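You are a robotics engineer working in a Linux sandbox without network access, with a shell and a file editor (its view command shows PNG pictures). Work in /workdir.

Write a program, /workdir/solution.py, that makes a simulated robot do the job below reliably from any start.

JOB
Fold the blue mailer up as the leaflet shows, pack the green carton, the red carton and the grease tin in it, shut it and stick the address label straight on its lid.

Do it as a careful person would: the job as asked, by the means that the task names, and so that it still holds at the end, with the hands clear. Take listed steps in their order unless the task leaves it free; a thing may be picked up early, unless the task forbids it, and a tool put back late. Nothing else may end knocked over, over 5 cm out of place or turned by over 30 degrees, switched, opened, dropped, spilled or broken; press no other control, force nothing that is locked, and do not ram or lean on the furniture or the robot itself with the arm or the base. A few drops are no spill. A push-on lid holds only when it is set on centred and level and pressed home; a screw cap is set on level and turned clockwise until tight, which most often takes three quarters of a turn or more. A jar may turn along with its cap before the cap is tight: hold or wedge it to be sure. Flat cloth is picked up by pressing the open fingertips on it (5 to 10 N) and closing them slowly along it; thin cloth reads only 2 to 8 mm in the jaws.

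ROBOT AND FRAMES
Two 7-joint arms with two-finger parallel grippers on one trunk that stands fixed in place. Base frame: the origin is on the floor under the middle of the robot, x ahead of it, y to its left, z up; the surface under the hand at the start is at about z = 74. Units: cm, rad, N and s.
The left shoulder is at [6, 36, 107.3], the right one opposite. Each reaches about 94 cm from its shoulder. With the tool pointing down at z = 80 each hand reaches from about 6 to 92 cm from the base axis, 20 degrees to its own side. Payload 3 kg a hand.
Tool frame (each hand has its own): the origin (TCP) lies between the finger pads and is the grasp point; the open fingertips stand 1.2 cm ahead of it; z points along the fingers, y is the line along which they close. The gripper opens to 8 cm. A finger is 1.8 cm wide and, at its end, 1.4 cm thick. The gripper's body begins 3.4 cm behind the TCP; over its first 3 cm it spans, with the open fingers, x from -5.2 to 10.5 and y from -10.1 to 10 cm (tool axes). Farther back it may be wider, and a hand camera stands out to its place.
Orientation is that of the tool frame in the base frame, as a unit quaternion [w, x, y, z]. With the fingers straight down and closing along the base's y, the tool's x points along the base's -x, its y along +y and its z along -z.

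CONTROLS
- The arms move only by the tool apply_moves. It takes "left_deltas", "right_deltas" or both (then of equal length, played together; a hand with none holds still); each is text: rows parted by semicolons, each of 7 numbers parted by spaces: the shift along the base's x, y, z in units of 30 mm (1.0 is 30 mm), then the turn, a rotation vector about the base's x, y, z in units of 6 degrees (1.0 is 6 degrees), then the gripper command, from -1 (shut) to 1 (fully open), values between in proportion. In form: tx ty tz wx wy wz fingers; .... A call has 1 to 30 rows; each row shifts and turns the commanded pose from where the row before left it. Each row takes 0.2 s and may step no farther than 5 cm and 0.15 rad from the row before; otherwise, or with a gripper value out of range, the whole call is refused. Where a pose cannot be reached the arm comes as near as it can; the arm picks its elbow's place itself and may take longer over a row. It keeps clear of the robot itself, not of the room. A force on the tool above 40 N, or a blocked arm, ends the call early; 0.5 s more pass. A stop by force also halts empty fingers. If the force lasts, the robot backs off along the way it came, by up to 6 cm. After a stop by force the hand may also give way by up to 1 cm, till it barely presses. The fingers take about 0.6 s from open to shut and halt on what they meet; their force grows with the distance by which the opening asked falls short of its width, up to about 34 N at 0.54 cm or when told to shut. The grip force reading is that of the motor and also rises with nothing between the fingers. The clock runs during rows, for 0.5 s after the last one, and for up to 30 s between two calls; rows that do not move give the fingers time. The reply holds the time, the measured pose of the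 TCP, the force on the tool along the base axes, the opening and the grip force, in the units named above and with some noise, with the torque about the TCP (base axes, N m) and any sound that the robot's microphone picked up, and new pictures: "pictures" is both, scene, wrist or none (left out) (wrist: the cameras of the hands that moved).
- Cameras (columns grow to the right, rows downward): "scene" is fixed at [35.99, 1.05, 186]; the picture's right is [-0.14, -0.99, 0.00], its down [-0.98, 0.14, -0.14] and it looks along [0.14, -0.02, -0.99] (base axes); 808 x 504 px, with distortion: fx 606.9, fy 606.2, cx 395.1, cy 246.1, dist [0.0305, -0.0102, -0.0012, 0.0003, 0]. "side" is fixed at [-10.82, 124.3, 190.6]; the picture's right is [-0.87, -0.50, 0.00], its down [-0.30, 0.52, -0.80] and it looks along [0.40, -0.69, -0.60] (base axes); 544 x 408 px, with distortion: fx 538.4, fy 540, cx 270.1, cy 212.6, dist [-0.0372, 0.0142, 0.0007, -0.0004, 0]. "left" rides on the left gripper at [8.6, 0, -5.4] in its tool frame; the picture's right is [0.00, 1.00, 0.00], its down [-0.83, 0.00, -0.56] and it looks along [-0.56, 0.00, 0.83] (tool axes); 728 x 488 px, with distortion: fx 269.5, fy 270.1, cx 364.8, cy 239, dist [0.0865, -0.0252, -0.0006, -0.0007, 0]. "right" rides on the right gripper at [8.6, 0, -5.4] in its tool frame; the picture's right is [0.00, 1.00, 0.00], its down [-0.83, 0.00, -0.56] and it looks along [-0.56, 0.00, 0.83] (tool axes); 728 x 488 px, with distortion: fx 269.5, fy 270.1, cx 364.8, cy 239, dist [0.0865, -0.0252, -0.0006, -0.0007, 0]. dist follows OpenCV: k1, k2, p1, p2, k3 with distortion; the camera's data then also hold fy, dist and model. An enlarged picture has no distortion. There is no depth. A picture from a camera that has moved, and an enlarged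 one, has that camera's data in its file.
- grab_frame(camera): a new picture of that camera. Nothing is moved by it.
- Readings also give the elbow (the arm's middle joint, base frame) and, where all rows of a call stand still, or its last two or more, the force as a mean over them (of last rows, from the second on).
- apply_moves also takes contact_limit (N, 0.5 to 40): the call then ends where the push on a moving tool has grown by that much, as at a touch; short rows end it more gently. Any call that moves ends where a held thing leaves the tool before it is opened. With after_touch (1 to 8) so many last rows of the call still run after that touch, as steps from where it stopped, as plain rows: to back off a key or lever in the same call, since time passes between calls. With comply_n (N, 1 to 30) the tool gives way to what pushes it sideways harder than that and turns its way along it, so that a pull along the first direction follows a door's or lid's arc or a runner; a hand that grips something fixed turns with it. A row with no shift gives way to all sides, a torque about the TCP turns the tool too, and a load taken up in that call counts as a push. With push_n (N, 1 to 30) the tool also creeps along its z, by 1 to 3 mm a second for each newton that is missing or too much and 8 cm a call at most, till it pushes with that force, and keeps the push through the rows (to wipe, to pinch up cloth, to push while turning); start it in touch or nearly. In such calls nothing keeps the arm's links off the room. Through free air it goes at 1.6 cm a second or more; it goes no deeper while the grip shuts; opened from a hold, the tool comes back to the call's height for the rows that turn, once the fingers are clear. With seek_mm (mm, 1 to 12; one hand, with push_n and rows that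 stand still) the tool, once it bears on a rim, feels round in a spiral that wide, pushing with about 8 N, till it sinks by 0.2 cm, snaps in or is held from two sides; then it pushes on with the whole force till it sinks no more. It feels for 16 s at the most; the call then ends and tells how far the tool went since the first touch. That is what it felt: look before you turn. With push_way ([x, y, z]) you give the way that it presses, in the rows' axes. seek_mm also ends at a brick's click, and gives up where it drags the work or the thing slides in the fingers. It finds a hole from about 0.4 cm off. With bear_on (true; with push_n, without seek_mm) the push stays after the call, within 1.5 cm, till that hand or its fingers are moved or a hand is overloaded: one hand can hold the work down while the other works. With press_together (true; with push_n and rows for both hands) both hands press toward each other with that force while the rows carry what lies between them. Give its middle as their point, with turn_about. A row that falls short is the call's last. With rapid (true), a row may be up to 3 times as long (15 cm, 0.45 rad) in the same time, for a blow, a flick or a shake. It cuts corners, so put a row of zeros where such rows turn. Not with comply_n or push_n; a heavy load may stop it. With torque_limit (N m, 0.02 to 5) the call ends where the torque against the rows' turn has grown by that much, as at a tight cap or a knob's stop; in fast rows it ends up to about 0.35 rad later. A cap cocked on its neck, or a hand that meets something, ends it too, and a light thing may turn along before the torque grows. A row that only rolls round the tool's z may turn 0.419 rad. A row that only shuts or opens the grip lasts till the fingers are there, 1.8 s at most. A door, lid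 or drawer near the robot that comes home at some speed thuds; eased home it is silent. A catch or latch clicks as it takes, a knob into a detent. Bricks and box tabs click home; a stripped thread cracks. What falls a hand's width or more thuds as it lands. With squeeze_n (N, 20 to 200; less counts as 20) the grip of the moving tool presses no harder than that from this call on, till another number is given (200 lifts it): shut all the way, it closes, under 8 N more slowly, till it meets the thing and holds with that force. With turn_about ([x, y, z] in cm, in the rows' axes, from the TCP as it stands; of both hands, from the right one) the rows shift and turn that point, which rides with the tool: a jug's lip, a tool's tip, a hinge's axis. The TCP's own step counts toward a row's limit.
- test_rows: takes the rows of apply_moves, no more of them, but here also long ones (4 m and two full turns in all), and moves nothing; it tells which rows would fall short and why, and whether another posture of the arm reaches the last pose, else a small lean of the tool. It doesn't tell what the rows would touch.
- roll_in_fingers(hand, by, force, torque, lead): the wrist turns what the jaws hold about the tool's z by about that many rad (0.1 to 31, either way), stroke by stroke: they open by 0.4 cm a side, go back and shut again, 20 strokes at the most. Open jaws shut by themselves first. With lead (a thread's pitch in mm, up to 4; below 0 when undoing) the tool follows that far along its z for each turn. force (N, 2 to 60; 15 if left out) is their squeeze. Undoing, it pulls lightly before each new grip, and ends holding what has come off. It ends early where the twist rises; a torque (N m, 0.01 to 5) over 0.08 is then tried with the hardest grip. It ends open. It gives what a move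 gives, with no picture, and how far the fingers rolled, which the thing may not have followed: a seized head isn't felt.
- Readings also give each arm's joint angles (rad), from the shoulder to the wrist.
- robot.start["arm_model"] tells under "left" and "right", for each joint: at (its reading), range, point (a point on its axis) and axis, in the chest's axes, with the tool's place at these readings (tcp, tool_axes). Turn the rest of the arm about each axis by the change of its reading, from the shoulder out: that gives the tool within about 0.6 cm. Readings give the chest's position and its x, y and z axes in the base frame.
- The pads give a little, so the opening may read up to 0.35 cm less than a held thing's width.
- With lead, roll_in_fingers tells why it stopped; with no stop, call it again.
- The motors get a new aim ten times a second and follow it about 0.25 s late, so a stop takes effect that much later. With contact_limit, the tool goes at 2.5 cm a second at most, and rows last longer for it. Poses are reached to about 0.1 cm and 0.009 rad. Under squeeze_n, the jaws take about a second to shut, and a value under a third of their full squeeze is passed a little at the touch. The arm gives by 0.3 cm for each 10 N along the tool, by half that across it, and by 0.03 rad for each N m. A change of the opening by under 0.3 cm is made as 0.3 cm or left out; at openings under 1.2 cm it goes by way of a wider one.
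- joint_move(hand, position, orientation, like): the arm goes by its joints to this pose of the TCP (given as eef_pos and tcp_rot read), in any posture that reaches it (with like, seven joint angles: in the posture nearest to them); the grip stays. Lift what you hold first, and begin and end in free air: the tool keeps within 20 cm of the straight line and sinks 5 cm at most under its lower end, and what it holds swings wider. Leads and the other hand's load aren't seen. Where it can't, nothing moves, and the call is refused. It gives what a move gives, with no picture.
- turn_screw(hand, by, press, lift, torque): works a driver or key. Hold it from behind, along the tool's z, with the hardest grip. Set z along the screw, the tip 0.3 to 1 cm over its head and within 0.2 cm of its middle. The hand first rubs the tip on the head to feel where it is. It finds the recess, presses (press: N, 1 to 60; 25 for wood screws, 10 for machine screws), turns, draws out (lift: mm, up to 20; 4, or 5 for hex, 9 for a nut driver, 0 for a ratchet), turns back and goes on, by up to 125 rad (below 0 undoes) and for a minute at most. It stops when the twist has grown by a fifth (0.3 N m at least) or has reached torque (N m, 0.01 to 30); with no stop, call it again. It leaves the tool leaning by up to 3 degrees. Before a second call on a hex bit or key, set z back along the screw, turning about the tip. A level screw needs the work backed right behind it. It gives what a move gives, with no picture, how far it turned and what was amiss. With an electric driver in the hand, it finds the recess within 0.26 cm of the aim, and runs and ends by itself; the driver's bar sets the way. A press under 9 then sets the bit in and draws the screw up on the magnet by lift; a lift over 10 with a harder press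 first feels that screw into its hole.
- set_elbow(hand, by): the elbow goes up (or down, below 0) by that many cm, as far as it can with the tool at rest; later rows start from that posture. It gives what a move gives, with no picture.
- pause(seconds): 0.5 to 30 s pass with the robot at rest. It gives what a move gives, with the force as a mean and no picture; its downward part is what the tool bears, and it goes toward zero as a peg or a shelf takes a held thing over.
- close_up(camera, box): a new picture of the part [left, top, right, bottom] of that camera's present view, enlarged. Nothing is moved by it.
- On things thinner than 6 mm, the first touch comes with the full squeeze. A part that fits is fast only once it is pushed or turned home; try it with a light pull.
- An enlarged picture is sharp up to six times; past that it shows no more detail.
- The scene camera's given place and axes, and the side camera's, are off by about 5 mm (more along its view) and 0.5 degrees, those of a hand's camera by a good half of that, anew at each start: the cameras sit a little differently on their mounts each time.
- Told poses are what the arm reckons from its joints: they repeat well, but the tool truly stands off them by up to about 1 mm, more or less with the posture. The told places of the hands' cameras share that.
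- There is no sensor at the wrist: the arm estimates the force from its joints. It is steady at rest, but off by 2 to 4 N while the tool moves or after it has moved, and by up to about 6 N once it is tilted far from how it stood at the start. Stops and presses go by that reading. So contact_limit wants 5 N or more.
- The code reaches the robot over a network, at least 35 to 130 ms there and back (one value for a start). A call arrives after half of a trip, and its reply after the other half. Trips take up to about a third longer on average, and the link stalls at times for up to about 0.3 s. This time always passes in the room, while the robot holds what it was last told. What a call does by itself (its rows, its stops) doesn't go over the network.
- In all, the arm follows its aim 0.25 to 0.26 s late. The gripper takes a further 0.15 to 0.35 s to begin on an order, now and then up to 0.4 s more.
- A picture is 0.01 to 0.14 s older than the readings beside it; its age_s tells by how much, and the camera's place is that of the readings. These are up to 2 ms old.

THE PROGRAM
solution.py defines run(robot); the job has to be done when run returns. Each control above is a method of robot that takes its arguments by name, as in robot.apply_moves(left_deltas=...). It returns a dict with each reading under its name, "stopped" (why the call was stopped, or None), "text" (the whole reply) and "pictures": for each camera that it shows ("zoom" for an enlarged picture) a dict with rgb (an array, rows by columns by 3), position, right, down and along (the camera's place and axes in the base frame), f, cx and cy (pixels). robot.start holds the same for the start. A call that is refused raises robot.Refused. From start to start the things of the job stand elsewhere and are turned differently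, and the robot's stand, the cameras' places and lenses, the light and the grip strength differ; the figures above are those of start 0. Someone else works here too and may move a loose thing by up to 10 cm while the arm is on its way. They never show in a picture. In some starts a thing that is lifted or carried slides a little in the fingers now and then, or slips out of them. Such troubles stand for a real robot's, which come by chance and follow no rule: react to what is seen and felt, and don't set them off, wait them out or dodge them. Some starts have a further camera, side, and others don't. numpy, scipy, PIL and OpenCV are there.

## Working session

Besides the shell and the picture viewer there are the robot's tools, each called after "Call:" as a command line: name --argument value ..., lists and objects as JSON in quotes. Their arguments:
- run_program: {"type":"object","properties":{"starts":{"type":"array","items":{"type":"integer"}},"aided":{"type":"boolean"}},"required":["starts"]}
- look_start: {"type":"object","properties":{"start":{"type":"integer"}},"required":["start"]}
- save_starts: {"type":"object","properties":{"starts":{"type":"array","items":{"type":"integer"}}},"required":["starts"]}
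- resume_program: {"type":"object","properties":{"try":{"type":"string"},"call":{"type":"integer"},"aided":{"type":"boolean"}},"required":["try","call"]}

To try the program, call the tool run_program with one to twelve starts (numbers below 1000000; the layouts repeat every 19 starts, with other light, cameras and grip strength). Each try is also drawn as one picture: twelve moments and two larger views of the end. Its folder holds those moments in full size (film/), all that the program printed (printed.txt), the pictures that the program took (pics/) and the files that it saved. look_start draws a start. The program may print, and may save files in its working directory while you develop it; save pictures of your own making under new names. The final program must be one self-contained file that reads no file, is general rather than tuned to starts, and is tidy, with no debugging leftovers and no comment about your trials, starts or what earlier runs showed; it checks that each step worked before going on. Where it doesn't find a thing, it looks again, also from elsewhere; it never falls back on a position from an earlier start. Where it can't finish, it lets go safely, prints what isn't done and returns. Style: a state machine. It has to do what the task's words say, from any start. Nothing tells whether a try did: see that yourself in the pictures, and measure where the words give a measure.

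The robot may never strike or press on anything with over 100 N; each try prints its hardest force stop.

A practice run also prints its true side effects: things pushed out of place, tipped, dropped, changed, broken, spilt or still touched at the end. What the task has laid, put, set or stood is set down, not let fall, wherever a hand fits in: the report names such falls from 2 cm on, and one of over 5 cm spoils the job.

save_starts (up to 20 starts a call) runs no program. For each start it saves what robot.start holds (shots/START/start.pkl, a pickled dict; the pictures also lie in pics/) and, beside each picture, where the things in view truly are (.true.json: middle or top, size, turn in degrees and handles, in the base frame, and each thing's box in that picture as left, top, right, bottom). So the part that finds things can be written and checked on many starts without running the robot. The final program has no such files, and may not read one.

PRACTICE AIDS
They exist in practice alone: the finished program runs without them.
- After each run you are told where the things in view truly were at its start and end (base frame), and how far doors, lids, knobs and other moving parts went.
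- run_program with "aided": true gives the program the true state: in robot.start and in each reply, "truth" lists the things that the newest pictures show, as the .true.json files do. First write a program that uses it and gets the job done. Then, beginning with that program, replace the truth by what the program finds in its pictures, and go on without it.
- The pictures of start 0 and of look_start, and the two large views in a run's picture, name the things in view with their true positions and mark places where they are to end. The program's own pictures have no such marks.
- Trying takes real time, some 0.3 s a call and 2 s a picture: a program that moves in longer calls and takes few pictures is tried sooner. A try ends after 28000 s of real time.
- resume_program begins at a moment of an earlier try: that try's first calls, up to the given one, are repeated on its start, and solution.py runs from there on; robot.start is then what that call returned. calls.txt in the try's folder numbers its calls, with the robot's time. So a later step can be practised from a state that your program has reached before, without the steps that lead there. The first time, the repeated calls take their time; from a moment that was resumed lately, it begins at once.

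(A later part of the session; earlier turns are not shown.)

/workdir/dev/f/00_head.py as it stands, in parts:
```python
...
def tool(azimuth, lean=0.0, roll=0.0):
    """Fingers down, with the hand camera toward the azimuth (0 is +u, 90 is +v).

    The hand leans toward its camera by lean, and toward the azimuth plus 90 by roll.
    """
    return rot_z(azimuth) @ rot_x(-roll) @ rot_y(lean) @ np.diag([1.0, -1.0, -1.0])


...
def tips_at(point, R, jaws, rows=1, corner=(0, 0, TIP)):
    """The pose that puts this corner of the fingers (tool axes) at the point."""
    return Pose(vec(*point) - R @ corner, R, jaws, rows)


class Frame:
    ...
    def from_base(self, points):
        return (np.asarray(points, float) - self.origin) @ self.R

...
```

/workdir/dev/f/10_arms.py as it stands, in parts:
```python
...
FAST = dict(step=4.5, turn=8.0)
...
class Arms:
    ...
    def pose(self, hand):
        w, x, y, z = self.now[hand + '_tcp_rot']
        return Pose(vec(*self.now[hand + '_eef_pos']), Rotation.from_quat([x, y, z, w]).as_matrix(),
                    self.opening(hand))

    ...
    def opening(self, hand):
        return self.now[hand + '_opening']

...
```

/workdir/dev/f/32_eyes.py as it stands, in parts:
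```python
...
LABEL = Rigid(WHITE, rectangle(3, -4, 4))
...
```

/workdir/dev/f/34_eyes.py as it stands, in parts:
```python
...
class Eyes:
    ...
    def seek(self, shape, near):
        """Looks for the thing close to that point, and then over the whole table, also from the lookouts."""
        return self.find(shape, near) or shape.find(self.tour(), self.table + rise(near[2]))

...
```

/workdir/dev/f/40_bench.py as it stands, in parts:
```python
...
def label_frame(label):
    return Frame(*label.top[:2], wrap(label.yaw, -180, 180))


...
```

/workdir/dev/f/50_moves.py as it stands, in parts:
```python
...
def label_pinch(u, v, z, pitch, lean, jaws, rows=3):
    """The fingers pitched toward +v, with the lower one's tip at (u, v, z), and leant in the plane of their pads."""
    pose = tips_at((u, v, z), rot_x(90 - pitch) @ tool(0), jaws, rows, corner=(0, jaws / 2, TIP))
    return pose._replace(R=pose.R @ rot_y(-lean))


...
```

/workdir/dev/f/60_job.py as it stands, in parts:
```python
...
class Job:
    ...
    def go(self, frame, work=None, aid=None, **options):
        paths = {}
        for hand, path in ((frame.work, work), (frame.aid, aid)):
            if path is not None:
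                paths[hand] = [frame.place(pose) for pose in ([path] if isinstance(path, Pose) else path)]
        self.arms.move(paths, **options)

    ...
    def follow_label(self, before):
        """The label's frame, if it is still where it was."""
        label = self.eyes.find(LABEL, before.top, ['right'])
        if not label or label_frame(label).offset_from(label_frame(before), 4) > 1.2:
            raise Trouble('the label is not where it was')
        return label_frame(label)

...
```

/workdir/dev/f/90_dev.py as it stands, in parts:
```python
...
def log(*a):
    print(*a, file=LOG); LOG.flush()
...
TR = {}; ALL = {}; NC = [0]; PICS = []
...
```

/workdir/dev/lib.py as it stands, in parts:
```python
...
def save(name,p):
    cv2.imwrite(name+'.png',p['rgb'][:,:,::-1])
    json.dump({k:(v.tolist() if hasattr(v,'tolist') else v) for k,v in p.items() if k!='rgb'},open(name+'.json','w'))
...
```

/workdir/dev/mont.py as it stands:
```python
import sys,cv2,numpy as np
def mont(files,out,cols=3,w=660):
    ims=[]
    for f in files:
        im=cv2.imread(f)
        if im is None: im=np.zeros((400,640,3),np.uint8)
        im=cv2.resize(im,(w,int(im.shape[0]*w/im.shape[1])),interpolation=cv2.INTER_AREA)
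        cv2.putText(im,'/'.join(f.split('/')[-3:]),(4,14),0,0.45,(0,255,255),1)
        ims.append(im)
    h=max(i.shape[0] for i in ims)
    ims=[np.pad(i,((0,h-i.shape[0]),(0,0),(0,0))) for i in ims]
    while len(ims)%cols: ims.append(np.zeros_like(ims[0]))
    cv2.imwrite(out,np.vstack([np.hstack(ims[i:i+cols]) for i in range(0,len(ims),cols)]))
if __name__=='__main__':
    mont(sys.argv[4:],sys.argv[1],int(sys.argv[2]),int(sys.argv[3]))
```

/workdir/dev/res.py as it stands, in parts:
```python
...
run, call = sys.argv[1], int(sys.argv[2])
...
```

```bash
cd /workdir; cat dev/f/50_moves.py dev/f/40_bench.py; python3 dev/mont.py v/m1.png 3 480 runs/106_start25/p[0-5].png
```

```text
# ---------------------------------------------------------------- ways of the hands, in the mailer's frame
# They are written for the end at +u; a mirrored frame makes them serve the other end.

def ease_down(pose, depth):
    """Comes down to a pose that just touches, and on by depth, slowly enough not to strike."""
    return [pose.shifted(dz=3), pose.shifted(dz=0.9), pose.shifted(dz=0.4, rows=3), pose.shifted(dz=0.4),
            pose.shifted(dz=-depth, rows=int(np.ceil((0.4 + depth) / 0.05)))]


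def hold_down(u, v, azimuth, lean, roll=0.0, jaws=8.0, depth=0.45):
    """The hover, the way down and the way up of a hand that pins flat card to the table."""
    R, toward = tool(azimuth, lean, roll), vec(cos(azimuth), sin(azimuth), 0)
    touch = tips_at((u, v, 0.15 + FINGER * sin(roll)), R, jaws, corner=(0.85, 0, TIP))
    down = ease_down(touch, depth + 0.15)
    down[-1] = down[-1].shifted(*(-0.25 * (depth + 0.15) * toward))      # the leaning hand gives sideways
    return touch.shifted(dz=12), down, [touch.shifted(dz=0.5, rows=3), touch.shifted(dz=12)]


def front_wall_path(angle):
    """Shut fingers get under the front wall, which stands at that angle, and fold it well past upright."""
    def under_edge(fold, reach, rows=3, back=0.0):
        edge = (6.5, -HALF_DEPTH - WALL * cos(fold) - back, WALL * sin(fold))
        return tips_at(edge, tool(-90, 17), 0, rows, corner=(-0.87, 0, TIP - reach))

    def on_face(fold, lean, lever, rows=3, gap=0.0):
        return touching('front', {'front': fold}, tool(-90, lean), 0, 6.5, lever, rows, gap, (1, -1))

    if angle < 55:
        fold = [under_edge(angle, -3, 1, 2), under_edge(angle, 1.9, 2, 1), under_edge(angle, 1.9, 2, 0.3)]
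        fold += [under_edge(*leg) for leg in ((8, 1.7, 4), (20, 1.45), (30, 1.25), (45, 1.0), (60, 1.2))
                 if leg[0] > angle]
    else:
        fold = [on_face(60, 20, 5.5, 3, 1.0).shifted(dz=4), on_face(60, 20, 5.5, 3, 1.0)]
    fold += [on_face(a, lean, 5.5) for a, lean in ((75, 22), (90, 25), (110, 30), (125, 30), (135, 30))]
    fold += [on_face(a, 30, -3.9 / cos(a)) for a in (140, 146, 152)]
    back = [on_face(a, lean, 5.2, 2) for a, lean in ((135, 30), (120, 30), (100, 25), (85, 22), (70, 20))]
    return fold, back + [tips_at((9, -9.5, 9.5), tool(-90, 10), 0)]


def wall_grip(front, u, lean, height=5.5):
    """The pose in which the aid hand pinches the front wall from above."""
    return Pose(on_panel('front', {'front': front}, u, -HALF_DEPTH - height, CARD / 2),
                rot_x(90 - front) @ tool(180, lean), 0)


def tipped(pose, angle):
    """The pose swung up with the floor about the back crease."""
    return pose.turned(rot_x(-angle), (0, HALF_DEPTH, CARD / 2))


def floor_raised(grip, angles):
    """Ways of the hand on the front wall that swing the floor up; the wall bends outward on the way."""
    return [tipped(grip.turned(rot_x(0.35 * angle), (0, -HALF_DEPTH, CARD / 2)), angle).using(0, 2)
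            for angle in angles]


def behind_tuck(back, lever=4.0, rows=2, gap=0.0):
    """Shut fingers behind the tuck flap, which hold the back wall and the lid at that angle."""
    folds = {'back': back, 'lid': np.interp(back, (40, 80), (0, 12)), 'tuck': 3}
    return touching('tuck', folds, tool(0, 18), 0, 4, lever, rows, gap, (1, -1))


def on_back_ear(ear, back, rows=2, gap=0.0):
    """One open finger behind the back ear. The push also raises a back wall that leans."""
    azimuth, outward, forward, along, lever, raised = (
        np.interp(ear, (0, 20, 35, 50, 65, 90, 120, 140), column) for column in (
            (-5, -30, -52, -75, -92, -103, -108, -108), (28, 26, 21, 15, 10, 6, 2, 0),
            (3, 10, 12, 12, 12, 14, 16, 18), (8.8, 8.8, 9.2, 9.6, 9.8, 10, 10, 10),
            (4, 4, 4, 4, 3.9, 3.8, 3.8, 3.8), (2, 9, 10, 10, 8, 3, -1, -4)))
    folds = {'back': back + raised * (back < 85), 'right back ear': ear}
    return touching('right back ear', folds, leaning(azimuth, outward, forward), 8, along, lever, rows, gap)


def on_front_ear(ear, rows=2, gap=0.0):
    return touching('right front ear', {'front': 89, 'right front ear': ear}, tool(-90), 8, -9.0, 3.3, rows, gap)


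def under_side(u, rows=2):
    return tips_at((u, -1, 4.35), tool(-90, 0, 28), 0, rows, corner=(0, FINGER, TIP))


def on_inner_wall(outer, roll_in, roll, lever, jaws=0.0, rows=2):
    folds = {'right outer': outer, 'right top': roll_in / 2, 'right inner': roll_in / 2}
    return touching('right inner', folds, tool(-90, 0, roll), jaws, 0, lever, rows)


def astride_side(u, z, roll, jaws, width=None, rows=3):
    """The jaws astride the side wall, with the outer finger's pad at (u, z)."""
    width = jaws if width is None else width
    setback = 2.2 if roll < 0 else 0.0
    return tips_at((u, 0, z + setback), tool(-90, 0, roll), jaws, rows, corner=(0, -width / 2, TIP - setback))


def side_rolled(outer, roll_in):
    """A finger behind the inner wall raises the side from these angles and rolls it over, till the jaws span it."""
    up = [on_inner_wall(angle, roll_in, np.interp(angle, (32, 42, 65, 90), (28, 25, 25, 15)), 4.7)
          for angle in np.linspace(outer, 90, 6)]
    over = [on_inner_wall(90, angle, 15, 4.7, 7) for angle in np.linspace(min(roll_in + 6, 80), 80, 5)]
    return up + [over[0].using(7, 6)] + over[1:]


def side_embraced(outer):
    """The jaws come down over a side that is rolled in but leans outward, and bring it upright."""
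    start = astride_side(11.6 + 7 * cos(outer), 4.8, 15 + 0.55 * (90 - outer), 8)
    return [start.shifted(dz=9, rows=1), start, astride_side(11.6, 5.6, 15, 7, rows=8)]


def behind_far_wing(back, rows=3, gap=0.0):
    """The aid hand's shut fingers behind the lid's wing, where they push the back wall upright."""
    point = on_panel('left wing', {'back': back}, -13, 18.8) + vec(0, FINGER + gap, 0)
    return tips_at(point, tool(180, 15), 0, rows)


def on_wing(wing, rows=2, gap=0.0):
    azimuth, outward, forward = (
        np.interp(wing, (0, 30, 60, 90, 120, 160), column) for column in (
            (-55, -70, -90, -95, -97, -97), (12, 9, 5, 0, 0, 0), (0, 3, 6, 10, 15, 22)))
    return touching('right wing', {'back': 89.5, 'right wing': wing}, leaning(azimuth, outward, forward),
                    8, 18.8, 4.4, rows, gap)


def tuck_pinch(tuck, jaws=0.0, rows=2, off=0.0):
    point = on_panel('tuck', {'back': 89.5, 'tuck': tuck}, 5, 28.6 + off, CARD / 2)
    return Pose(point, rot_x(tuck) @ tool(0), jaws, rows)


def on_tuck_edge(tuck, rows=2, above=0.0):
    """The front finger on the tuck flap's edge, the other behind the lid."""
    folds = {'back': 89.5, 'lid': np.interp(tuck, (25, 45, 90), (0, 2, 5)), 'tuck': tuck}
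    return tips_at(on_panel('tuck', folds, 0, 29.88) + rise(above), tool(0), 6.3, rows, corner=(0, 4.05, TIP))


def astride_ridge(lid, tuck, tilt, slack=0.0, reach=1.0, rows=3):
    """The jaws astride the tuck crease: one fingertip on the tuck flap, the other on the lid."""
    ridge = on_panel('lid', {'back': 89.5, 'lid': lid}, 0, RIDGE, CARD / 2)
    slope = lid - 0.5 - tilt
    flap = 180 - slope - tuck
    depth = reach * min(4.3 * cos(slope), 5.2 * cos(flap))
    front = -(depth * sin(max(flap, 0)) + CARD / 2) / cos(flap)
    rear = (depth * sin(slope) + CARD / 2) / cos(slope) + slack
    tips = ridge + rot_x(tilt) @ vec(0, (front + rear) / 2, -depth)
    return tips_at(tips, rot_x(tilt) @ tool(0), rear - front, rows)


def on_lid(lid, jaws, rows=3):
    """The rear fingertip on the lid, 4.3 cm behind the tuck crease."""
    point = on_panel('lid', {'back': 89.5, 'lid': lid}, 0, RIDGE - 4.3)
    return tips_at(point, tool(0), jaws, rows, corner=(0, -jaws / 2, TIP))


def label_pinch(u, v, z, pitch, lean, jaws, rows=3):
    """The fingers pitched toward +v, with the lower one's tip at (u, v, z), and leant in the plane of their pads."""
    pose = tips_at((u, v, z), rot_x(90 - pitch) @ tool(0), jaws, rows, corner=(0, jaws / 2, TIP))
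    return pose._replace(R=pose.R @ rot_y(-lean))


def label_laid(held, pitch):
    """The way of a hand that sets the label's far end on the lid and swings down round it; and its way off."""
    length, slope = LABEL_OUT + held.out + 4 - TIP, pitch + held.droop
    lowest = np.degrees(np.arcsin((FINGER * cos(pitch) + 0.25) / length))
    lay = []
    for share in (0, 0.35, 0.7, 1):
        angle = slope + share * (lowest - slope)
        chord = length * (1 - np.radians(slope - angle) ** 2 / 10) - 0.15 * share
        v, z = 4.1 - chord * cos(angle), RIM + chord * sin(angle)
        lay.append(label_pinch(LABEL_U - held.aside, v, z, pitch, held.lean, 0, 4))
    loose = label_pinch(LABEL_U - held.aside, v, z, pitch, held.lean, 1.5)
    return lay, [loose.using(1.5, 7)] + [loose.shifted(0, -back, back / 20) for back in (0.5, 1.2, 2.2, 4)]


def way_out(pose, frame):
    """From a pose in the base frame: there, back along the fingers till above the walls, then aside and up."""
    here = frame.take(pose)
    clear = here.shifted(*(-np.clip(10.5 - here.p[2], 3, 8) * here.R[:, 2]), rows=3)
    aside = clear.shifted(np.clip(24 - clear.p[0], 0, 14), 3 * np.sign(clear.p[1] - 4), 10)
    return [frame.place(waypoint) for waypoint in (here, clear, aside)]


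def frame_held(pose, grip, frame):
    """Where a thing that had that frame has gone with the hand, from the grip to the pose (base frame)."""
    turn = rotvec(pose.R @ grip.R.T)[2]
    return Frame(*(pose.p + rot_z(turn) @ (frame.origin - grip.p))[:2], frame.yaw + turn)


# ---------------------------------------------------------------- where to work


Block = namedtuple('Block', 'frame half_u half_v')          # something that stands on the table

# For each step: the room that it needs before and behind the mailer's middle, the most x that the
# arms are good for, the wanted y, and the boxes (u0, u1, v0, v1) that the mailer and the hands
# sweep at the height of the order board and at that of the label feeder.
Stage = namedtuple('Stage', 'before behind most y low high')
FLAT_BLANK = [(-24.2, 24.2, -6, 6), (-15, 17, -6, 30)]
STAGES = {
    'back wall': Stage(5.5, 32, 50.5, 3, FLAT_BLANK, FLAT_BLANK),
    'left wall': Stage(12, 24, 60, 3, [(-26, 0, -6, 21), (-29, 0, -3, 1)], [(0, 24.2, -6, 6)]),
    'right wall': Stage(12, 22, 60, 10, [(-10, 0, -6, 6)], [(0, 34, -11, 17), (0, 25, 0, 24), (0, 40, -3, 2)]),
    'packing': Stage(12, 20, 57, 0, [(-20, 0, -6, 6)], [(0, 16, -20, 10)]),
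}


def box_points(u0, u1, v0, v1):
    u, v = np.meshgrid(np.linspace(u0, u1, 16), np.linspace(v0, v1, 8))
    return np.stack([u.ravel(), v.ravel(), np.zeros(u.size)], -1)


def clearance(points, block):
    """How far the nearest of the points (last but one axis) keeps from the block; negative inside."""
    beyond = np.abs(block.frame.from_base(points)[..., :2]) - (block.half_u, block.half_v)
    return (np.linalg.norm(np.maximum(beyond, 0), axis=-1) + np.minimum(beyond.max(-1), 0)).min(-1)


def label_frame(label):
    return Frame(*label.top[:2], wrap(label.yaw, -180, 180))


class Bench:
    """The free table: the x of its front edge and of the leaflet's foot, and what stands at its sides."""

    def __init__(self, edge, rear, board, label):
        self.edge, self.rear, self.label = edge, rear, label
        self.board = Block(board, 6, 12.5)
        self.feeder = Block(Frame(*label_frame(label).to_base((0, 4.3, 0))[:2], label.yaw), 6, 5.9)

    def height_at(self, point):
        return TABLE + BOARD_TOP * (clearance(point[None], self.board) < 0)

    def place_for(self, step, side):
        """The square place for that step that keeps best clear of the board and the feeder."""
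        stage = STAGES[step]
        least = self.edge + stage.before
        most = max(min(self.rear - stage.behind, stage.most + 2), least)
        wanted = vec(min(most, stage.most), stage.y)
        x, y = np.meshgrid(np.arange(most, max(least, wanted[0] - 7) - 0.1, -0.5), np.arange(-14, 26, 0.5))
        places = np.stack([x.ravel(), y.ravel(), np.zeros(x.size)], -1)
        stretch = np.maximum(places[:, 0] + 0.44 * (places[:, 1] - stage.y) - stage.most, 0)
        cost = (self.crowding(places, -90, stage.low, stage.high) + 0.2 * stretch ** 2
                + 0.03 * (places[:, 0] - wanted[0]) ** 2 + 0.004 * (places[:, 1] - wanted[1]) ** 2)
        return Frame(*places[cost.argmin(), :2], -90, side)

    def push_for(self, frame, need):
        """The shift in u and v that brings the flat blank so much nearer to the edge, clear of the rest."""
        slants = np.linspace(-0.6, 0.6, 13)
        shifts = np.stack([slants, -np.ones(13), np.zeros(13)], -1)
        shifts *= need / -(shifts @ frame.R[0])[:, None]
        cost = self.crowding(frame.to_base(shifts), frame.yaw, FLAT_BLANK, FLAT_BLANK) + 2 * slants ** 2
        return shifts[cost.argmin(), :2]

    def crowding(self, places, yaw, low, high):
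        """For each place, a cost that grows as the boxes come nearer to the board or the feeder."""
        cost = 0
        for boxes, block in ((low, self.board), (high, self.feeder)):
            points = np.vstack([box_points(*box) for box in boxes]) @ rot_z(yaw).T
            cost = cost + np.maximum(2.5 - clearance(places[:, None] + points, block), 0) ** 2
        return cost
```

View /workdir/v/m1.png

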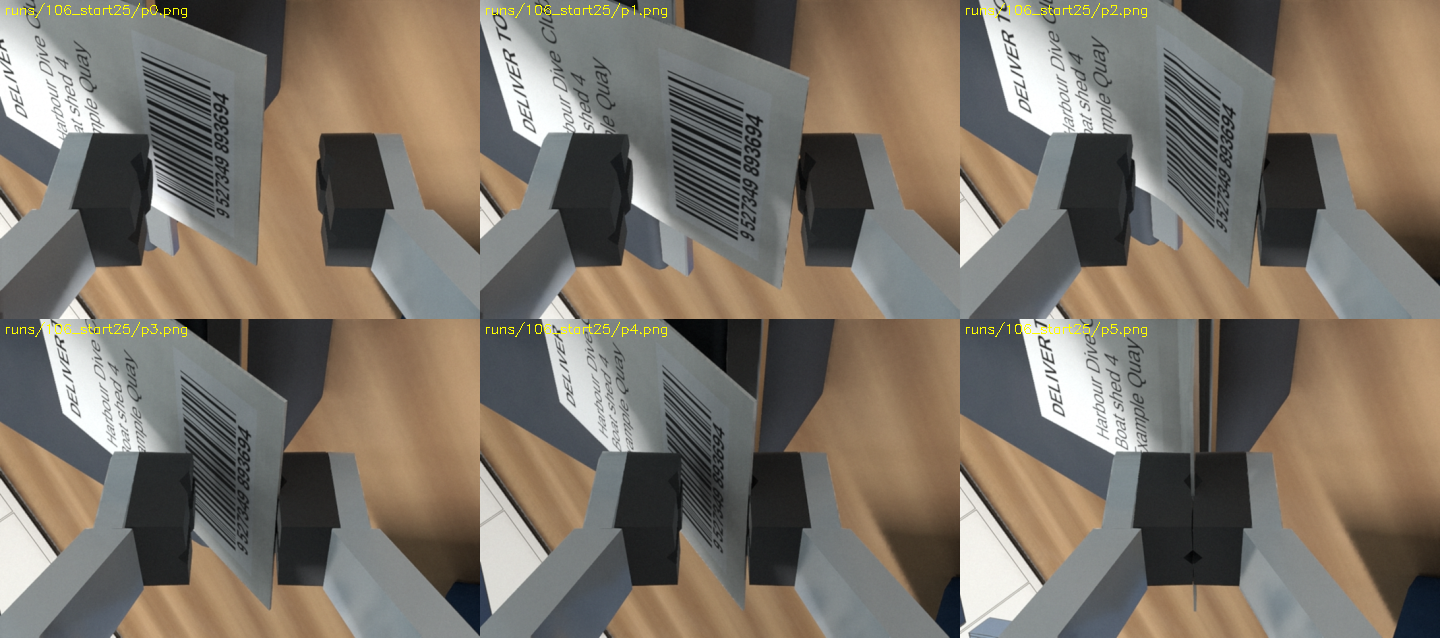

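```bash
cd /workdir; cat dev/res.py; cat > dev/c3.py <<'EOF'
DV, DZ = 0.0, 0.0
def custom(job):
    from PIL import Image
    label = job.eyes.seek(LABEL, job.bench.label.top)
    def pinch(v, z, jaws, rows): return label_pinch(0, v + DV, z + DZ, 58, 0, jaws, rows)
    job.go(label_frame(label), tips_at((0, 4, 17), tool(0, -35), 3), **FAST)
    F = job.follow_label(label)
    job.go(F, [label_pinch(0, 1, 16, 58, -35, 3, 1), pinch(-4.6, 11, 4.5, 1)], **FAST)
    for i, w in enumerate([[pinch(-4.8, 8, 4.5, 2), pinch(-4.5, 5.8, 4.5, 2), pinch(-3.1, 5.8, 4.5, 4)], pinch(-2.85, 6.6, 3.6, 4), pinch(-2.55, 7.6, 2.6, 4), pinch(-2.2, 8.6, 1.5, 4), pinch(-2.2, 8.6, 0, 5), [pinch(-1.4, 11, 0, 6), pinch(2, 16, 0, 8)]]):
        job.go(F, w)
        r = job.arms.call('close_up', camera='right', box=[244, 250, 484, 410])
        Image.fromarray(r['pictures']['zoom']['rgb']).save(f'p{i}.png')
        t = TR.get('address label'); P = job.arms.pose('right'); log('L', t and (F.from_base(t['centre']), t['tilt'], (t['centre'] - P.p) @ P.R), job.arms.opening('right'))
    job.to_do = []
EOF
python3 dev/res.py runs/105_start25 375 dev/c3.py
```

```text
# usage: res.py RUN CALL [custom.py] [STOP=state] : builds a dev solution that resumes the job
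import sys, json, subprocess, re
run, call = sys.argv[1], int(sys.argv[2])
custom = next((a for a in sys.argv[3:] if a.endswith('.py')), None)
stop = next((a[5:] for a in sys.argv[3:] if a.startswith('STOP=')), None)
first = next((a[6:] for a in sys.argv[3:] if a.startswith('STATE=')), None)
L = open(f'/workdir/{run}/log.txt').read().split('\n')
cal = next(l for l in L if l.startswith('CAL'))[4:]
i = cal.index('} [') + 1
st = [json.loads(l[6:]) for l in L if l.startswith('STATE')]
st = [s for s in st if s['call'] <= call][-1]
code = f'''
_CAMS, _B, _S = json.loads({cal[:i]!r}), json.loads({cal[i:]!r}), json.loads({json.dumps(st)!r})
STOP = {stop!r}
def _survey(self):
    e = self.eyes
    for n, c in _CAMS.items(): e.cameras[n].cast, e.cameras[n].mount = c[0], vec(*c[1:])
    e.overhead = e.view('scene'); e.table = grid(_B[0] - 4, _B[1], -62, 66, 0, 0.25)
    self.bench = Bench(_B[0], _B[1], Frame(*_B[2]), Thing(vec(*_B[3]), _B[4]))
    self.mailer = Frame(*_S['mailer'])
    for k in 'folds hoped to_do side squeezes lean interrupted'.split(): setattr(self, k, _S[k])
    self.arms.clicks = _S.get('clicks', 0)
    self.places = {{k: vec(*v) for k, v in _S['places'].items()}}
    self.arms.held = {{k: Hold(*v) for k, v in _S['held'].items()}}
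    for h in HANDS:
        if self.arms.opening(h) < .4: self.arms.aim[h] = self.arms.aim[h].using(0)
        elif h in self.arms.held: self.arms.aim[h] = self.arms.aim[h].using(4.3)
    log('CAL', json.dumps(_CAMS), json.dumps(_B))
    if 'custom' in globals():
        r = custom(self)
        if not r: raise Halt
        return r
    return {first or st['state']!r}
Job.survey = _survey
_init = Arms.__init__
def _i(self, robot):
    robot.start.update(robot.pause(seconds=0.5)); _init(self, robot)
Arms.__init__ = _i
def snap(job, name, cams=('scene', 'left', 'right'), r=16):
    from PIL import Image
    for c in cams:
        v = job.eyes.close_view(job.mailer.to_base((0, 0, 5)), r) if c == 'scene' else job.eyes.view(c) if c != 'side' else View(job.arms.call('grab_frame', camera='side')['pictures']['side'], Camera())
        Image.fromarray(v.rgb.astype('uint8')).save(f'{{name}}_{{c}}.png')
'''
if custom: code += open(custom).read()
open('/workdir/dev/f/92_res.py', 'w').write(code)
subprocess.run(['/workdir/dev/mk.sh', '90_dev.py', '91_truth.py', '92_res.py'])
print(st['state'], st['call'], st['mailer'])
take_label 375 [57.44, 0.09, -86.82]
```

Call:
resume_program --try "runs/105_start25" --call 375 --aided true

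```text
start 25: the program ran to its end; ended at 712 s after 21 calls; force stops 0; side effects: order label is still touched; picture: runs/107_start25/film.png
truly, at the start (base frame, cm): blue mailer middle [56.3, 16.5, 74.1], turned -111.0 degrees; green carton middle [83.4, 45.8, 75.6], turned -93.0 degrees; blue mailer inside top [56.7, 16.4, 74.3], turned -111.0 degrees; red carton middle [75.6, 46.2, 75.6], turned -93.0 degrees; grease tin middle [68.0, 46.6, 75.6], turned -93.0 degrees; address label middle [63.2, -23.8, 81.5], turned -121.0 degrees; blue mailer left front ear middle [52.3, 30.9, 74.1], turned to -0.0 degrees (shut 90.0, open 0.0); blue mailer right inner wall middle [48.9, -2.9, 74.1], turned to 0.0 degrees (shut 90.0, open 0.0); blue mailer right wall top middle [50.2, 0.6, 74.1], turned to 0.0 degrees (shut 90.0, open 0.0); blue mailer left inner wall middle [63.8, 35.9, 74.1], turned to 0.0 degrees (shut 90.0, open 0.0); blue mailer right outer wall middle [51.6, 4.1, 74.1], turned to -0.0 degrees (shut 90.0, open 0.0); blue mailer left wall top middle [62.5, 32.4, 74.1], turned to 0.0 degrees (shut 90.0, open 0.0); blue mailer left outer wall middle [61.1, 28.9, 74.1], turned to -0.0 degrees (shut 90.0, open 0.0); blue mailer right back ear middle [60.4, 2.1, 74.1], turned to 0.0 degrees (shut 90.0, open 0.0); blue mailer front wall middle [47.9, 19.8, 74.1], turned to 0.0 degrees (shut 90.0, open 0.0); blue mailer right front ear middle [43.7, 8.5, 74.1], turned to -0.0 degrees (shut 90.0, open 0.0)
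truly, at the end (base frame, cm): address label middle [65.9, -25.6, 87.6], turned -120.0 degrees; label feeder middle [66.9, -26.1, 77.7], turned -121.0 degrees; blue mailer right wall top middle [57.9, -9.3, 81.1], turned to 82.5 degrees (shut 90.0, open 0.0); blue mailer right outer wall middle [57.9, -9.7, 77.6], turned to 89.6 degrees (shut 90.0, open 0.0); blue mailer right inner wall middle [57.9, -9.0, 77.7], turned to 96.8 degrees (shut 90.0, open 0.0); blue mailer right lid wing middle [58.0, -8.4, 78.3], turned to 91.6 degrees (shut 90.0, open 0.0); blue mailer lid middle [57.5, 0.2, 80.8], turned to 91.5 degrees (shut 90.0, open 0.0); blue mailer back wall middle [63.0, 0.5, 77.6], turned to 90.9 degrees (shut 90.0, open 0.0); blue mailer tuck flap middle [52.1, -0.1, 77.5], turned to 88.1 degrees (shut 90.0, open 0.0); blue mailer front wall middle [51.7, -0.1, 77.6], turned to 89.4 degrees (shut 90.0, open 0.0); teal swim shirt middle [83.7, -47.9, 77.2], its own corners (two of the hem, then the upper outer ends) [[91.6, -47.5, 74.1], [84.4, -48.3, 74.1], [78.8, -38.1, 74.1], [89.2, -55.6, 74.1]], the middle of its top edge [75.3, -45.7, 74.5], 21% lying open; blue mailer left wall top middle [56.9, 9.7, 81.1], turned to 81.4 degrees (shut 90.0, open 0.0); blue mailer left inner wall middle [57.0, 9.3, 77.8], turned to 97.9 degrees (shut 90.0, open 0.0); blue mailer left outer wall middle [56.9, 10.0, 77.6], turned to 89.7 degrees (shut 90.0, open 0.0); order board middle [75.4, 46.2, 74.4], turned -93.0 degrees
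truly, parts that move: blue mailer left front ear turns from 90 (shut) to 0 (open) degrees: -0 at the start, -0 to -0 on the way, -0 at the end; blue mailer right inner wall turns from 90 (shut) to 0 (open) degrees: 0 at the start, 0 to 96.8 on the way, 96.8 at the end; blue mailer right wall top turns from 90 (shut) to 0 (open) degrees: 0 at the start, 0 to 82.5 on the way, 82.5 at the end; blue mailer left inner wall turns from 90 (shut) to 0 (open) degrees: 0 at the start, 0 to 97.9 on the way, 97.9 at the end; blue mailer right outer wall turns from 90 (shut) to 0 (open) degrees: -0 at the start, -0 to 89.6 on the way, 89.6 at the end; blue mailer left wall top turns from 90 (shut) to 0 (open) degrees: 0 at the start, 0 to 81.4 on the way, 81.4 at the end; blue mailer left outer wall turns from 90 (shut) to 0 (open) degrees: -0 at the start, -0 to 89.7 on the way, 89.7 at the end; blue mailer right back ear turns from 90 (shut) to 0 (open) degrees: 0 at the start, 0 to 0 on the way, 0 at the end
```

```bash
cd /workdir; grep '^L' runs/107_start25/log.txt; python3 dev/mont.py v/m1.png 3 480 runs/107_start25/p[0-5].png
```

```text
L (array([0.16, 0.1 , 7.5 ]), 0, array([ 0.13, -1.41,  1.54])) 4.45
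L (array([0.16, 0.1 , 7.9 ]), 0, array([ 0.19, -1.42,  1.72])) 3.56
L (array([0.14, 0.32, 8.3 ]), 0, array([ 0.14, -1.57,  2.21])) 2.55
L (array([0.16, 0.68, 8.6 ]), 0, array([ 0.16, -1.71,  2.86])) 1.46
L (array([0.21, 0.6 , 8.7 ]), 14, array([ 0.21, -2.29,  2.74])) 0.03
L (array([ 0.31,  3.34, 13.6 ]), 61, array([0.28, 0.14, 4.02])) 0.03
```

View /workdir/v/m1.png

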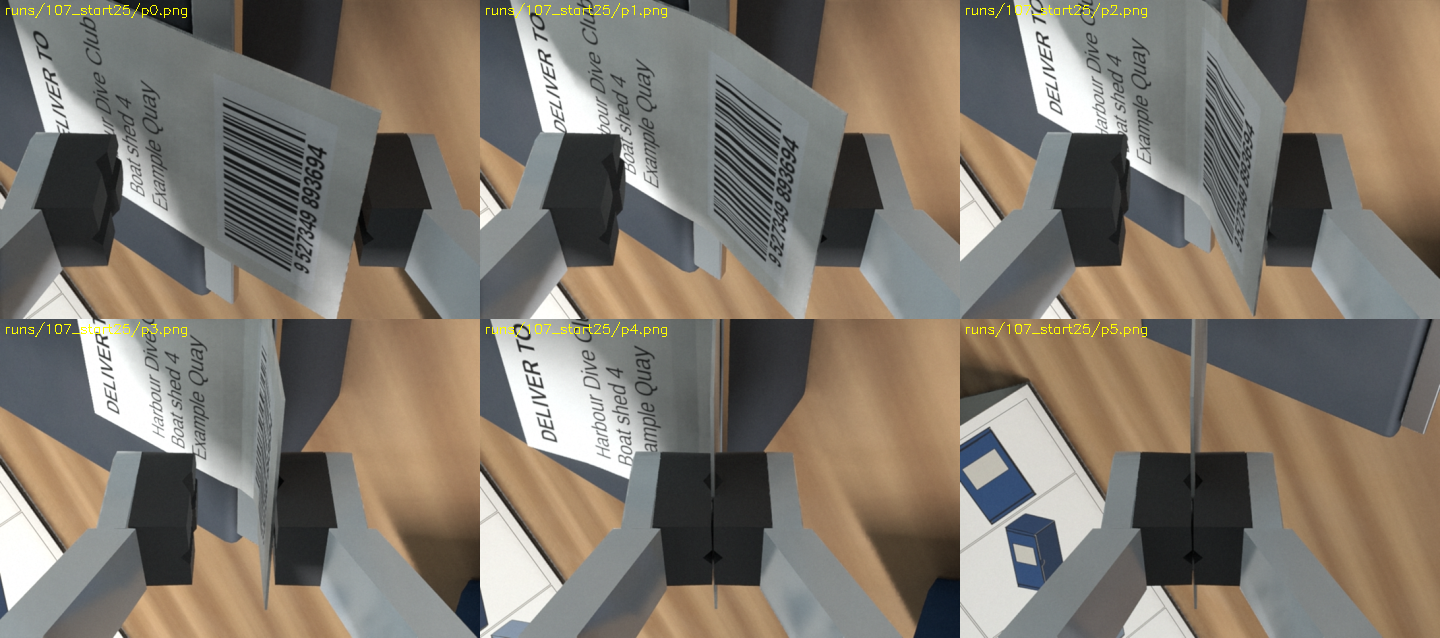

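```bash
cd /workdir; grep -n "LABEL_OUT\|Pinched" dev/f/[0-6]*.py; sed -i 's/pinch(-2.2, 8.6, 1.5, 4), pinch(-2.2, 8.6, 0, 5)/pinch(-2.15, 8.1, 1.5, 4), pinch(-2.15, 8.1, 0, 5)/; s/^DV, DZ = .*/DV, DZ = 0.3, -0.25/' dev/c3.py; python3 dev/res.py runs/105_start25 375 dev/c3.py; cat dev/f/32_eyes.py
```

```text
dev/f/34_eyes.py:8:LABEL_OUT = 3.6                                 # from the TCP to the middle of a label that is held as planned
dev/f/34_eyes.py:12:Pinched = namedtuple('Pinched', 'lean aside out droop')     # a held label: its turn, its middle's offset, its bend
dev/f/34_eyes.py:184:            return (R @ rot_x(90 - droop))[None], (pose.p + R @ (aside, sag, LABEL_OUT + out))[None]
dev/f/34_eyes.py:189:        return Pinched(*best.x[:4]) if LABEL.is_clear(best) else planned
dev/f/50_moves.py:159:    length, slope = LABEL_OUT + held.out + 4 - TIP, pitch + held.droop
dev/f/60_job.py:546:        held, pitch = Pinched(self.lean, 0.0, 0.0, 5.0), 35 + 0.43 * self.lean
take_label 375 [57.44, 0.09, -86.82]
# ---------------------------------------------------------------- what the things look like

def blank_shape():
    names, creases = list(PANELS), []
    for index, panel in enumerate(PANELS.values()):
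        if panel.parent:
            way = np.abs(panel.outward[::-1])
            ends = panel.outline[np.abs((panel.outline - panel.hinge) @ panel.outward) < 0.01] @ way
            creases.append((index, names.index(panel.parent), panel.hinge + way * ends.mean(), way, np.ptp(ends) / 2))
    return Shape(BLUE, [panel.outline for panel in PANELS.values()], CARD, creases)


def mailer_placing(frame, folds):
    R, t = map(np.array, zip(*(placement(name, folds) for name in PANELS)))
    return frame.R @ R, frame.to_base(t)


def rectangle(half_u, v0, v1):
    return np.array([(-half_u, v0), (half_u, v0), (half_u, v1), (-half_u, v1)])


def turned(outline, yaw):
    return outline @ rot_z(yaw)[:2, :2].T


Thing = namedtuple('Thing', 'top yaw')          # the middle of its top, and how it is turned


class Rigid(Shape):
    """A thing that lies level: a coloured patch on its top and, if it has a size, four coloured sides."""

    def __init__(self, colour, patch, size=None):
        self.patch = patch
        outlines, self.R, self.t = [patch], [np.eye(3)], [np.zeros(3)]
        for turn in (0, 90, 180, 270) if size else ():
            half, away = size[turn // 90 % 2] / 2, size[1 - turn // 90 % 2] / 2
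            outlines.append(rectangle(half, -size[2], 0))
            self.R.append(rot_z(turn) @ rot_x(90))
            self.t.append(rot_z(turn) @ vec(0, -away, 0))
        super().__init__(colour, outlines, spacing=0.25)

    def placing(self, values):
        x, y, z, yaw = values
        return rot_z(yaw) @ self.R, self.t @ rot_z(yaw).T + (x, y, z)

    def find(self, views, points):
        """The thing, if the views show it clearly among the points, which lie at about the height of its top."""
        middle, fits = self.patch.mean(0), []
        for view in views:
            evidence = ramp(np.nan_to_num(view.plan(self.colour, points)), 0.55, 0.85)
            evidence = cv2.morphologyEx(evidence, cv2.MORPH_CLOSE, np.ones((3, 3), np.uint8))
            (x, y, yaw), score = search(evidence, points, lambda yaw: [turned(self.patch - middle, yaw)],
                                        range(-180, 0, 10), 0.8)
            if score > 0.3:
                ways = [fit(self, self.placing, (*(vec(x, y) - turned(middle, way)), points[0, 0, 2], way),
                            (1, 1, 0.7, 8), views, (1, 0.6, 0.35, 0.2, 0.15))
                        for way in (yaw, yaw + 180)[:1 + middle.any()]]
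                fits.append(max(ways, key=lambda way: cover(self, self.placing(way.x), views)))
        best = max((result for result in fits if self.is_clear(result)), key=Fit.merit, default=None)
        return best and Thing(best.x[:3], best.x[3])

    def is_clear(self, result):
        return result.clearest > 0.55 * len(self.rim[0])


class Tin:
    """The grease tin, told by a patch with white words that is bluer than the plain grey lid on all its sides."""

    PATCH = [(u0, u0 + width, -0.75, 0.75) for u0, width in ((-1.8, 0.9), (-0.9, 1.8), (0.9, 0.9))]
    BESIDE = [(u0, u0 + 1.5, v0, v0 + 0.8) for u0 in (-1.5, 0) for v0 in (-1.9, 1.1)]
    BEYOND = [(u0, u0 + 0.4, -0.6, 0.6) for u0 in (-2.5, 2.1)]

    def find(self, views, points):
        best, thing = 0.17, None
        for view in views:
            pixels = view.project(points)
            tints = [sample(tint, pixels) for tint in view.tints()]
            for yaw in range(0, 180, 15):
                scores = self.likeness(*tints, yaw) * view.shows(pixels, 4)
                if scores.max() > best:
                    best, thing = scores.max(), Thing(points.reshape(-1, 3)[scores.argmax()], yaw)
        return thing

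    def likeness(self, blue, green, light, yaw):
        def means(image, boxes):
            masks = [ramp(np.max([u0 - u, u - u1, v0 - v, v - v1], 0), CELL / 2, -CELL / 2) for u0, u1, v0, v1 in boxes]
            return np.array([cv2.filter2D(image, -1, mask / mask.sum()) for mask in masks])

        u, v = np.moveaxis(turned(grid(-3, 3 + CELL, -3, 3 + CELL, 0, CELL)[..., :2], -yaw), -1, 0)
        lid, whole = means(blue, self.BESIDE), [(-1.6, 1.6, -1.7, 1.7)]
        contrast = means(blue, self.PATCH).min(0) - np.maximum(lid.max(0), means(blue, self.BEYOND).max(0))
        left, words, right = means(light, self.PATCH)
        faults = (np.ptp(lid, axis=0) - 0.15, -0.15 - lid.min(0), 2 * means(np.abs(green), whole)[0] - 0.2,
                  -0.8 - words, 0.08 + np.maximum(left, right) - words)
        return contrast - np.maximum(faults, 0).sum(0)


MAILER = blank_shape()
CARTON = (8.0, 5.0, 1.45)
GOODS = {'green carton': Rigid(GREEN, rectangle(4, 0, 2.5), CARTON),
         'red carton': Rigid(RED, rectangle(4, 0, 2.5), CARTON),
         'grease tin': Tin()}
LABEL = Rigid(WHITE, rectangle(3, -4, 4))
BOARD = rectangle(6, -12.5, 12.5)
BOARD_TOP, FEEDER_TOP, GOOD_HEIGHT = 0.8, 7.5, 1.6
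```

Call:
resume_program --try "runs/105_start25" --call 375

```text
start 25: the program ran to its end; ended at 713 s after 21 calls; force stops 0; side effects: order label is still touched; picture: runs/108_start25/film.png
truly, at the start (base frame, cm): blue mailer middle [56.3, 16.5, 74.1], turned -111.0 degrees; green carton middle [83.4, 45.8, 75.6], turned -93.0 degrees; blue mailer inside top [56.7, 16.4, 74.3], turned -111.0 degrees; red carton middle [75.6, 46.2, 75.6], turned -93.0 degrees; grease tin middle [68.0, 46.6, 75.6], turned -93.0 degrees; address label middle [63.2, -23.8, 81.5], turned -121.0 degrees; blue mailer left front ear middle [52.3, 30.9, 74.1], turned to -0.0 degrees (shut 90.0, open 0.0); blue mailer right inner wall middle [48.9, -2.9, 74.1], turned to 0.0 degrees (shut 90.0, open 0.0); blue mailer right wall top middle [50.2, 0.6, 74.1], turned to 0.0 degrees (shut 90.0, open 0.0); blue mailer left inner wall middle [63.8, 35.9, 74.1], turned to 0.0 degrees (shut 90.0, open 0.0); blue mailer right outer wall middle [51.6, 4.1, 74.1], turned to -0.0 degrees (shut 90.0, open 0.0); blue mailer left wall top middle [62.5, 32.4, 74.1], turned to 0.0 degrees (shut 90.0, open 0.0); blue mailer left outer wall middle [61.1, 28.9, 74.1], turned to -0.0 degrees (shut 90.0, open 0.0); blue mailer right back ear middle [60.4, 2.1, 74.1], turned to 0.0 degrees (shut 90.0, open 0.0); blue mailer front wall middle [47.9, 19.8, 74.1], turned to 0.0 degrees (shut 90.0, open 0.0); blue mailer right front ear middle [43.7, 8.5, 74.1], turned to -0.0 degrees (shut 90.0, open 0.0)
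truly, at the end (base frame, cm): address label middle [65.8, -25.4, 88.1], turned -120.0 degrees; label feeder middle [66.9, -26.1, 77.7], turned -121.0 degrees; blue mailer right wall top middle [57.9, -9.3, 81.1], turned to 82.5 degrees (shut 90.0, open 0.0); blue mailer right outer wall middle [57.9, -9.7, 77.6], turned to 89.6 degrees (shut 90.0, open 0.0); blue mailer right inner wall middle [57.9, -9.0, 77.7], turned to 96.8 degrees (shut 90.0, open 0.0); blue mailer right lid wing middle [58.0, -8.4, 78.3], turned to 91.6 degrees (shut 90.0, open 0.0); blue mailer lid middle [57.5, 0.2, 80.8], turned to 91.5 degrees (shut 90.0, open 0.0); blue mailer back wall middle [63.0, 0.5, 77.6], turned to 90.9 degrees (shut 90.0, open 0.0); blue mailer tuck flap middle [52.1, -0.1, 77.5], turned to 88.1 degrees (shut 90.0, open 0.0); blue mailer front wall middle [51.7, -0.1, 77.6], turned to 89.4 degrees (shut 90.0, open 0.0); teal swim shirt middle [83.7, -47.9, 77.2], its own corners (two of the hem, then the upper outer ends) [[91.6, -47.5, 74.1], [84.4, -48.3, 74.1], [78.8, -38.1, 74.1], [89.2, -55.6, 74.1]], the middle of its top edge [75.3, -45.7, 74.5], 21% lying open; blue mailer left wall top middle [56.9, 9.7, 81.1], turned to 81.4 degrees (shut 90.0, open 0.0); blue mailer left inner wall middle [57.0, 9.3, 77.8], turned to 97.9 degrees (shut 90.0, open 0.0); blue mailer left outer wall middle [56.9, 10.0, 77.6], turned to 89.7 degrees (shut 90.0, open 0.0); order board middle [75.4, 46.2, 74.4], turned -93.0 degrees
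truly, parts that move: blue mailer left front ear turns from 90 (shut) to 0 (open) degrees: -0 at the start, -0 to -0 on the way, -0 at the end; blue mailer right inner wall turns from 90 (shut) to 0 (open) degrees: 0 at the start, 0 to 96.8 on the way, 96.8 at the end; blue mailer right wall top turns from 90 (shut) to 0 (open) degrees: 0 at the start, 0 to 82.5 on the way, 82.5 at the end; blue mailer left inner wall turns from 90 (shut) to 0 (open) degrees: 0 at the start, 0 to 97.9 on the way, 97.9 at the end; blue mailer right outer wall turns from 90 (shut) to 0 (open) degrees: -0 at the start, -0 to 89.6 on the way, 89.6 at the end; blue mailer left wall top turns from 90 (shut) to 0 (open) degrees: 0 at the start, 0 to 81.4 on the way, 81.4 at the end; blue mailer left outer wall turns from 90 (shut) to 0 (open) degrees: -0 at the start, -0 to 89.7 on the way, 89.7 at the end; blue mailer right back ear turns from 90 (shut) to 0 (open) degrees: 0 at the start, 0 to 0 on the way, 0 at the end
```

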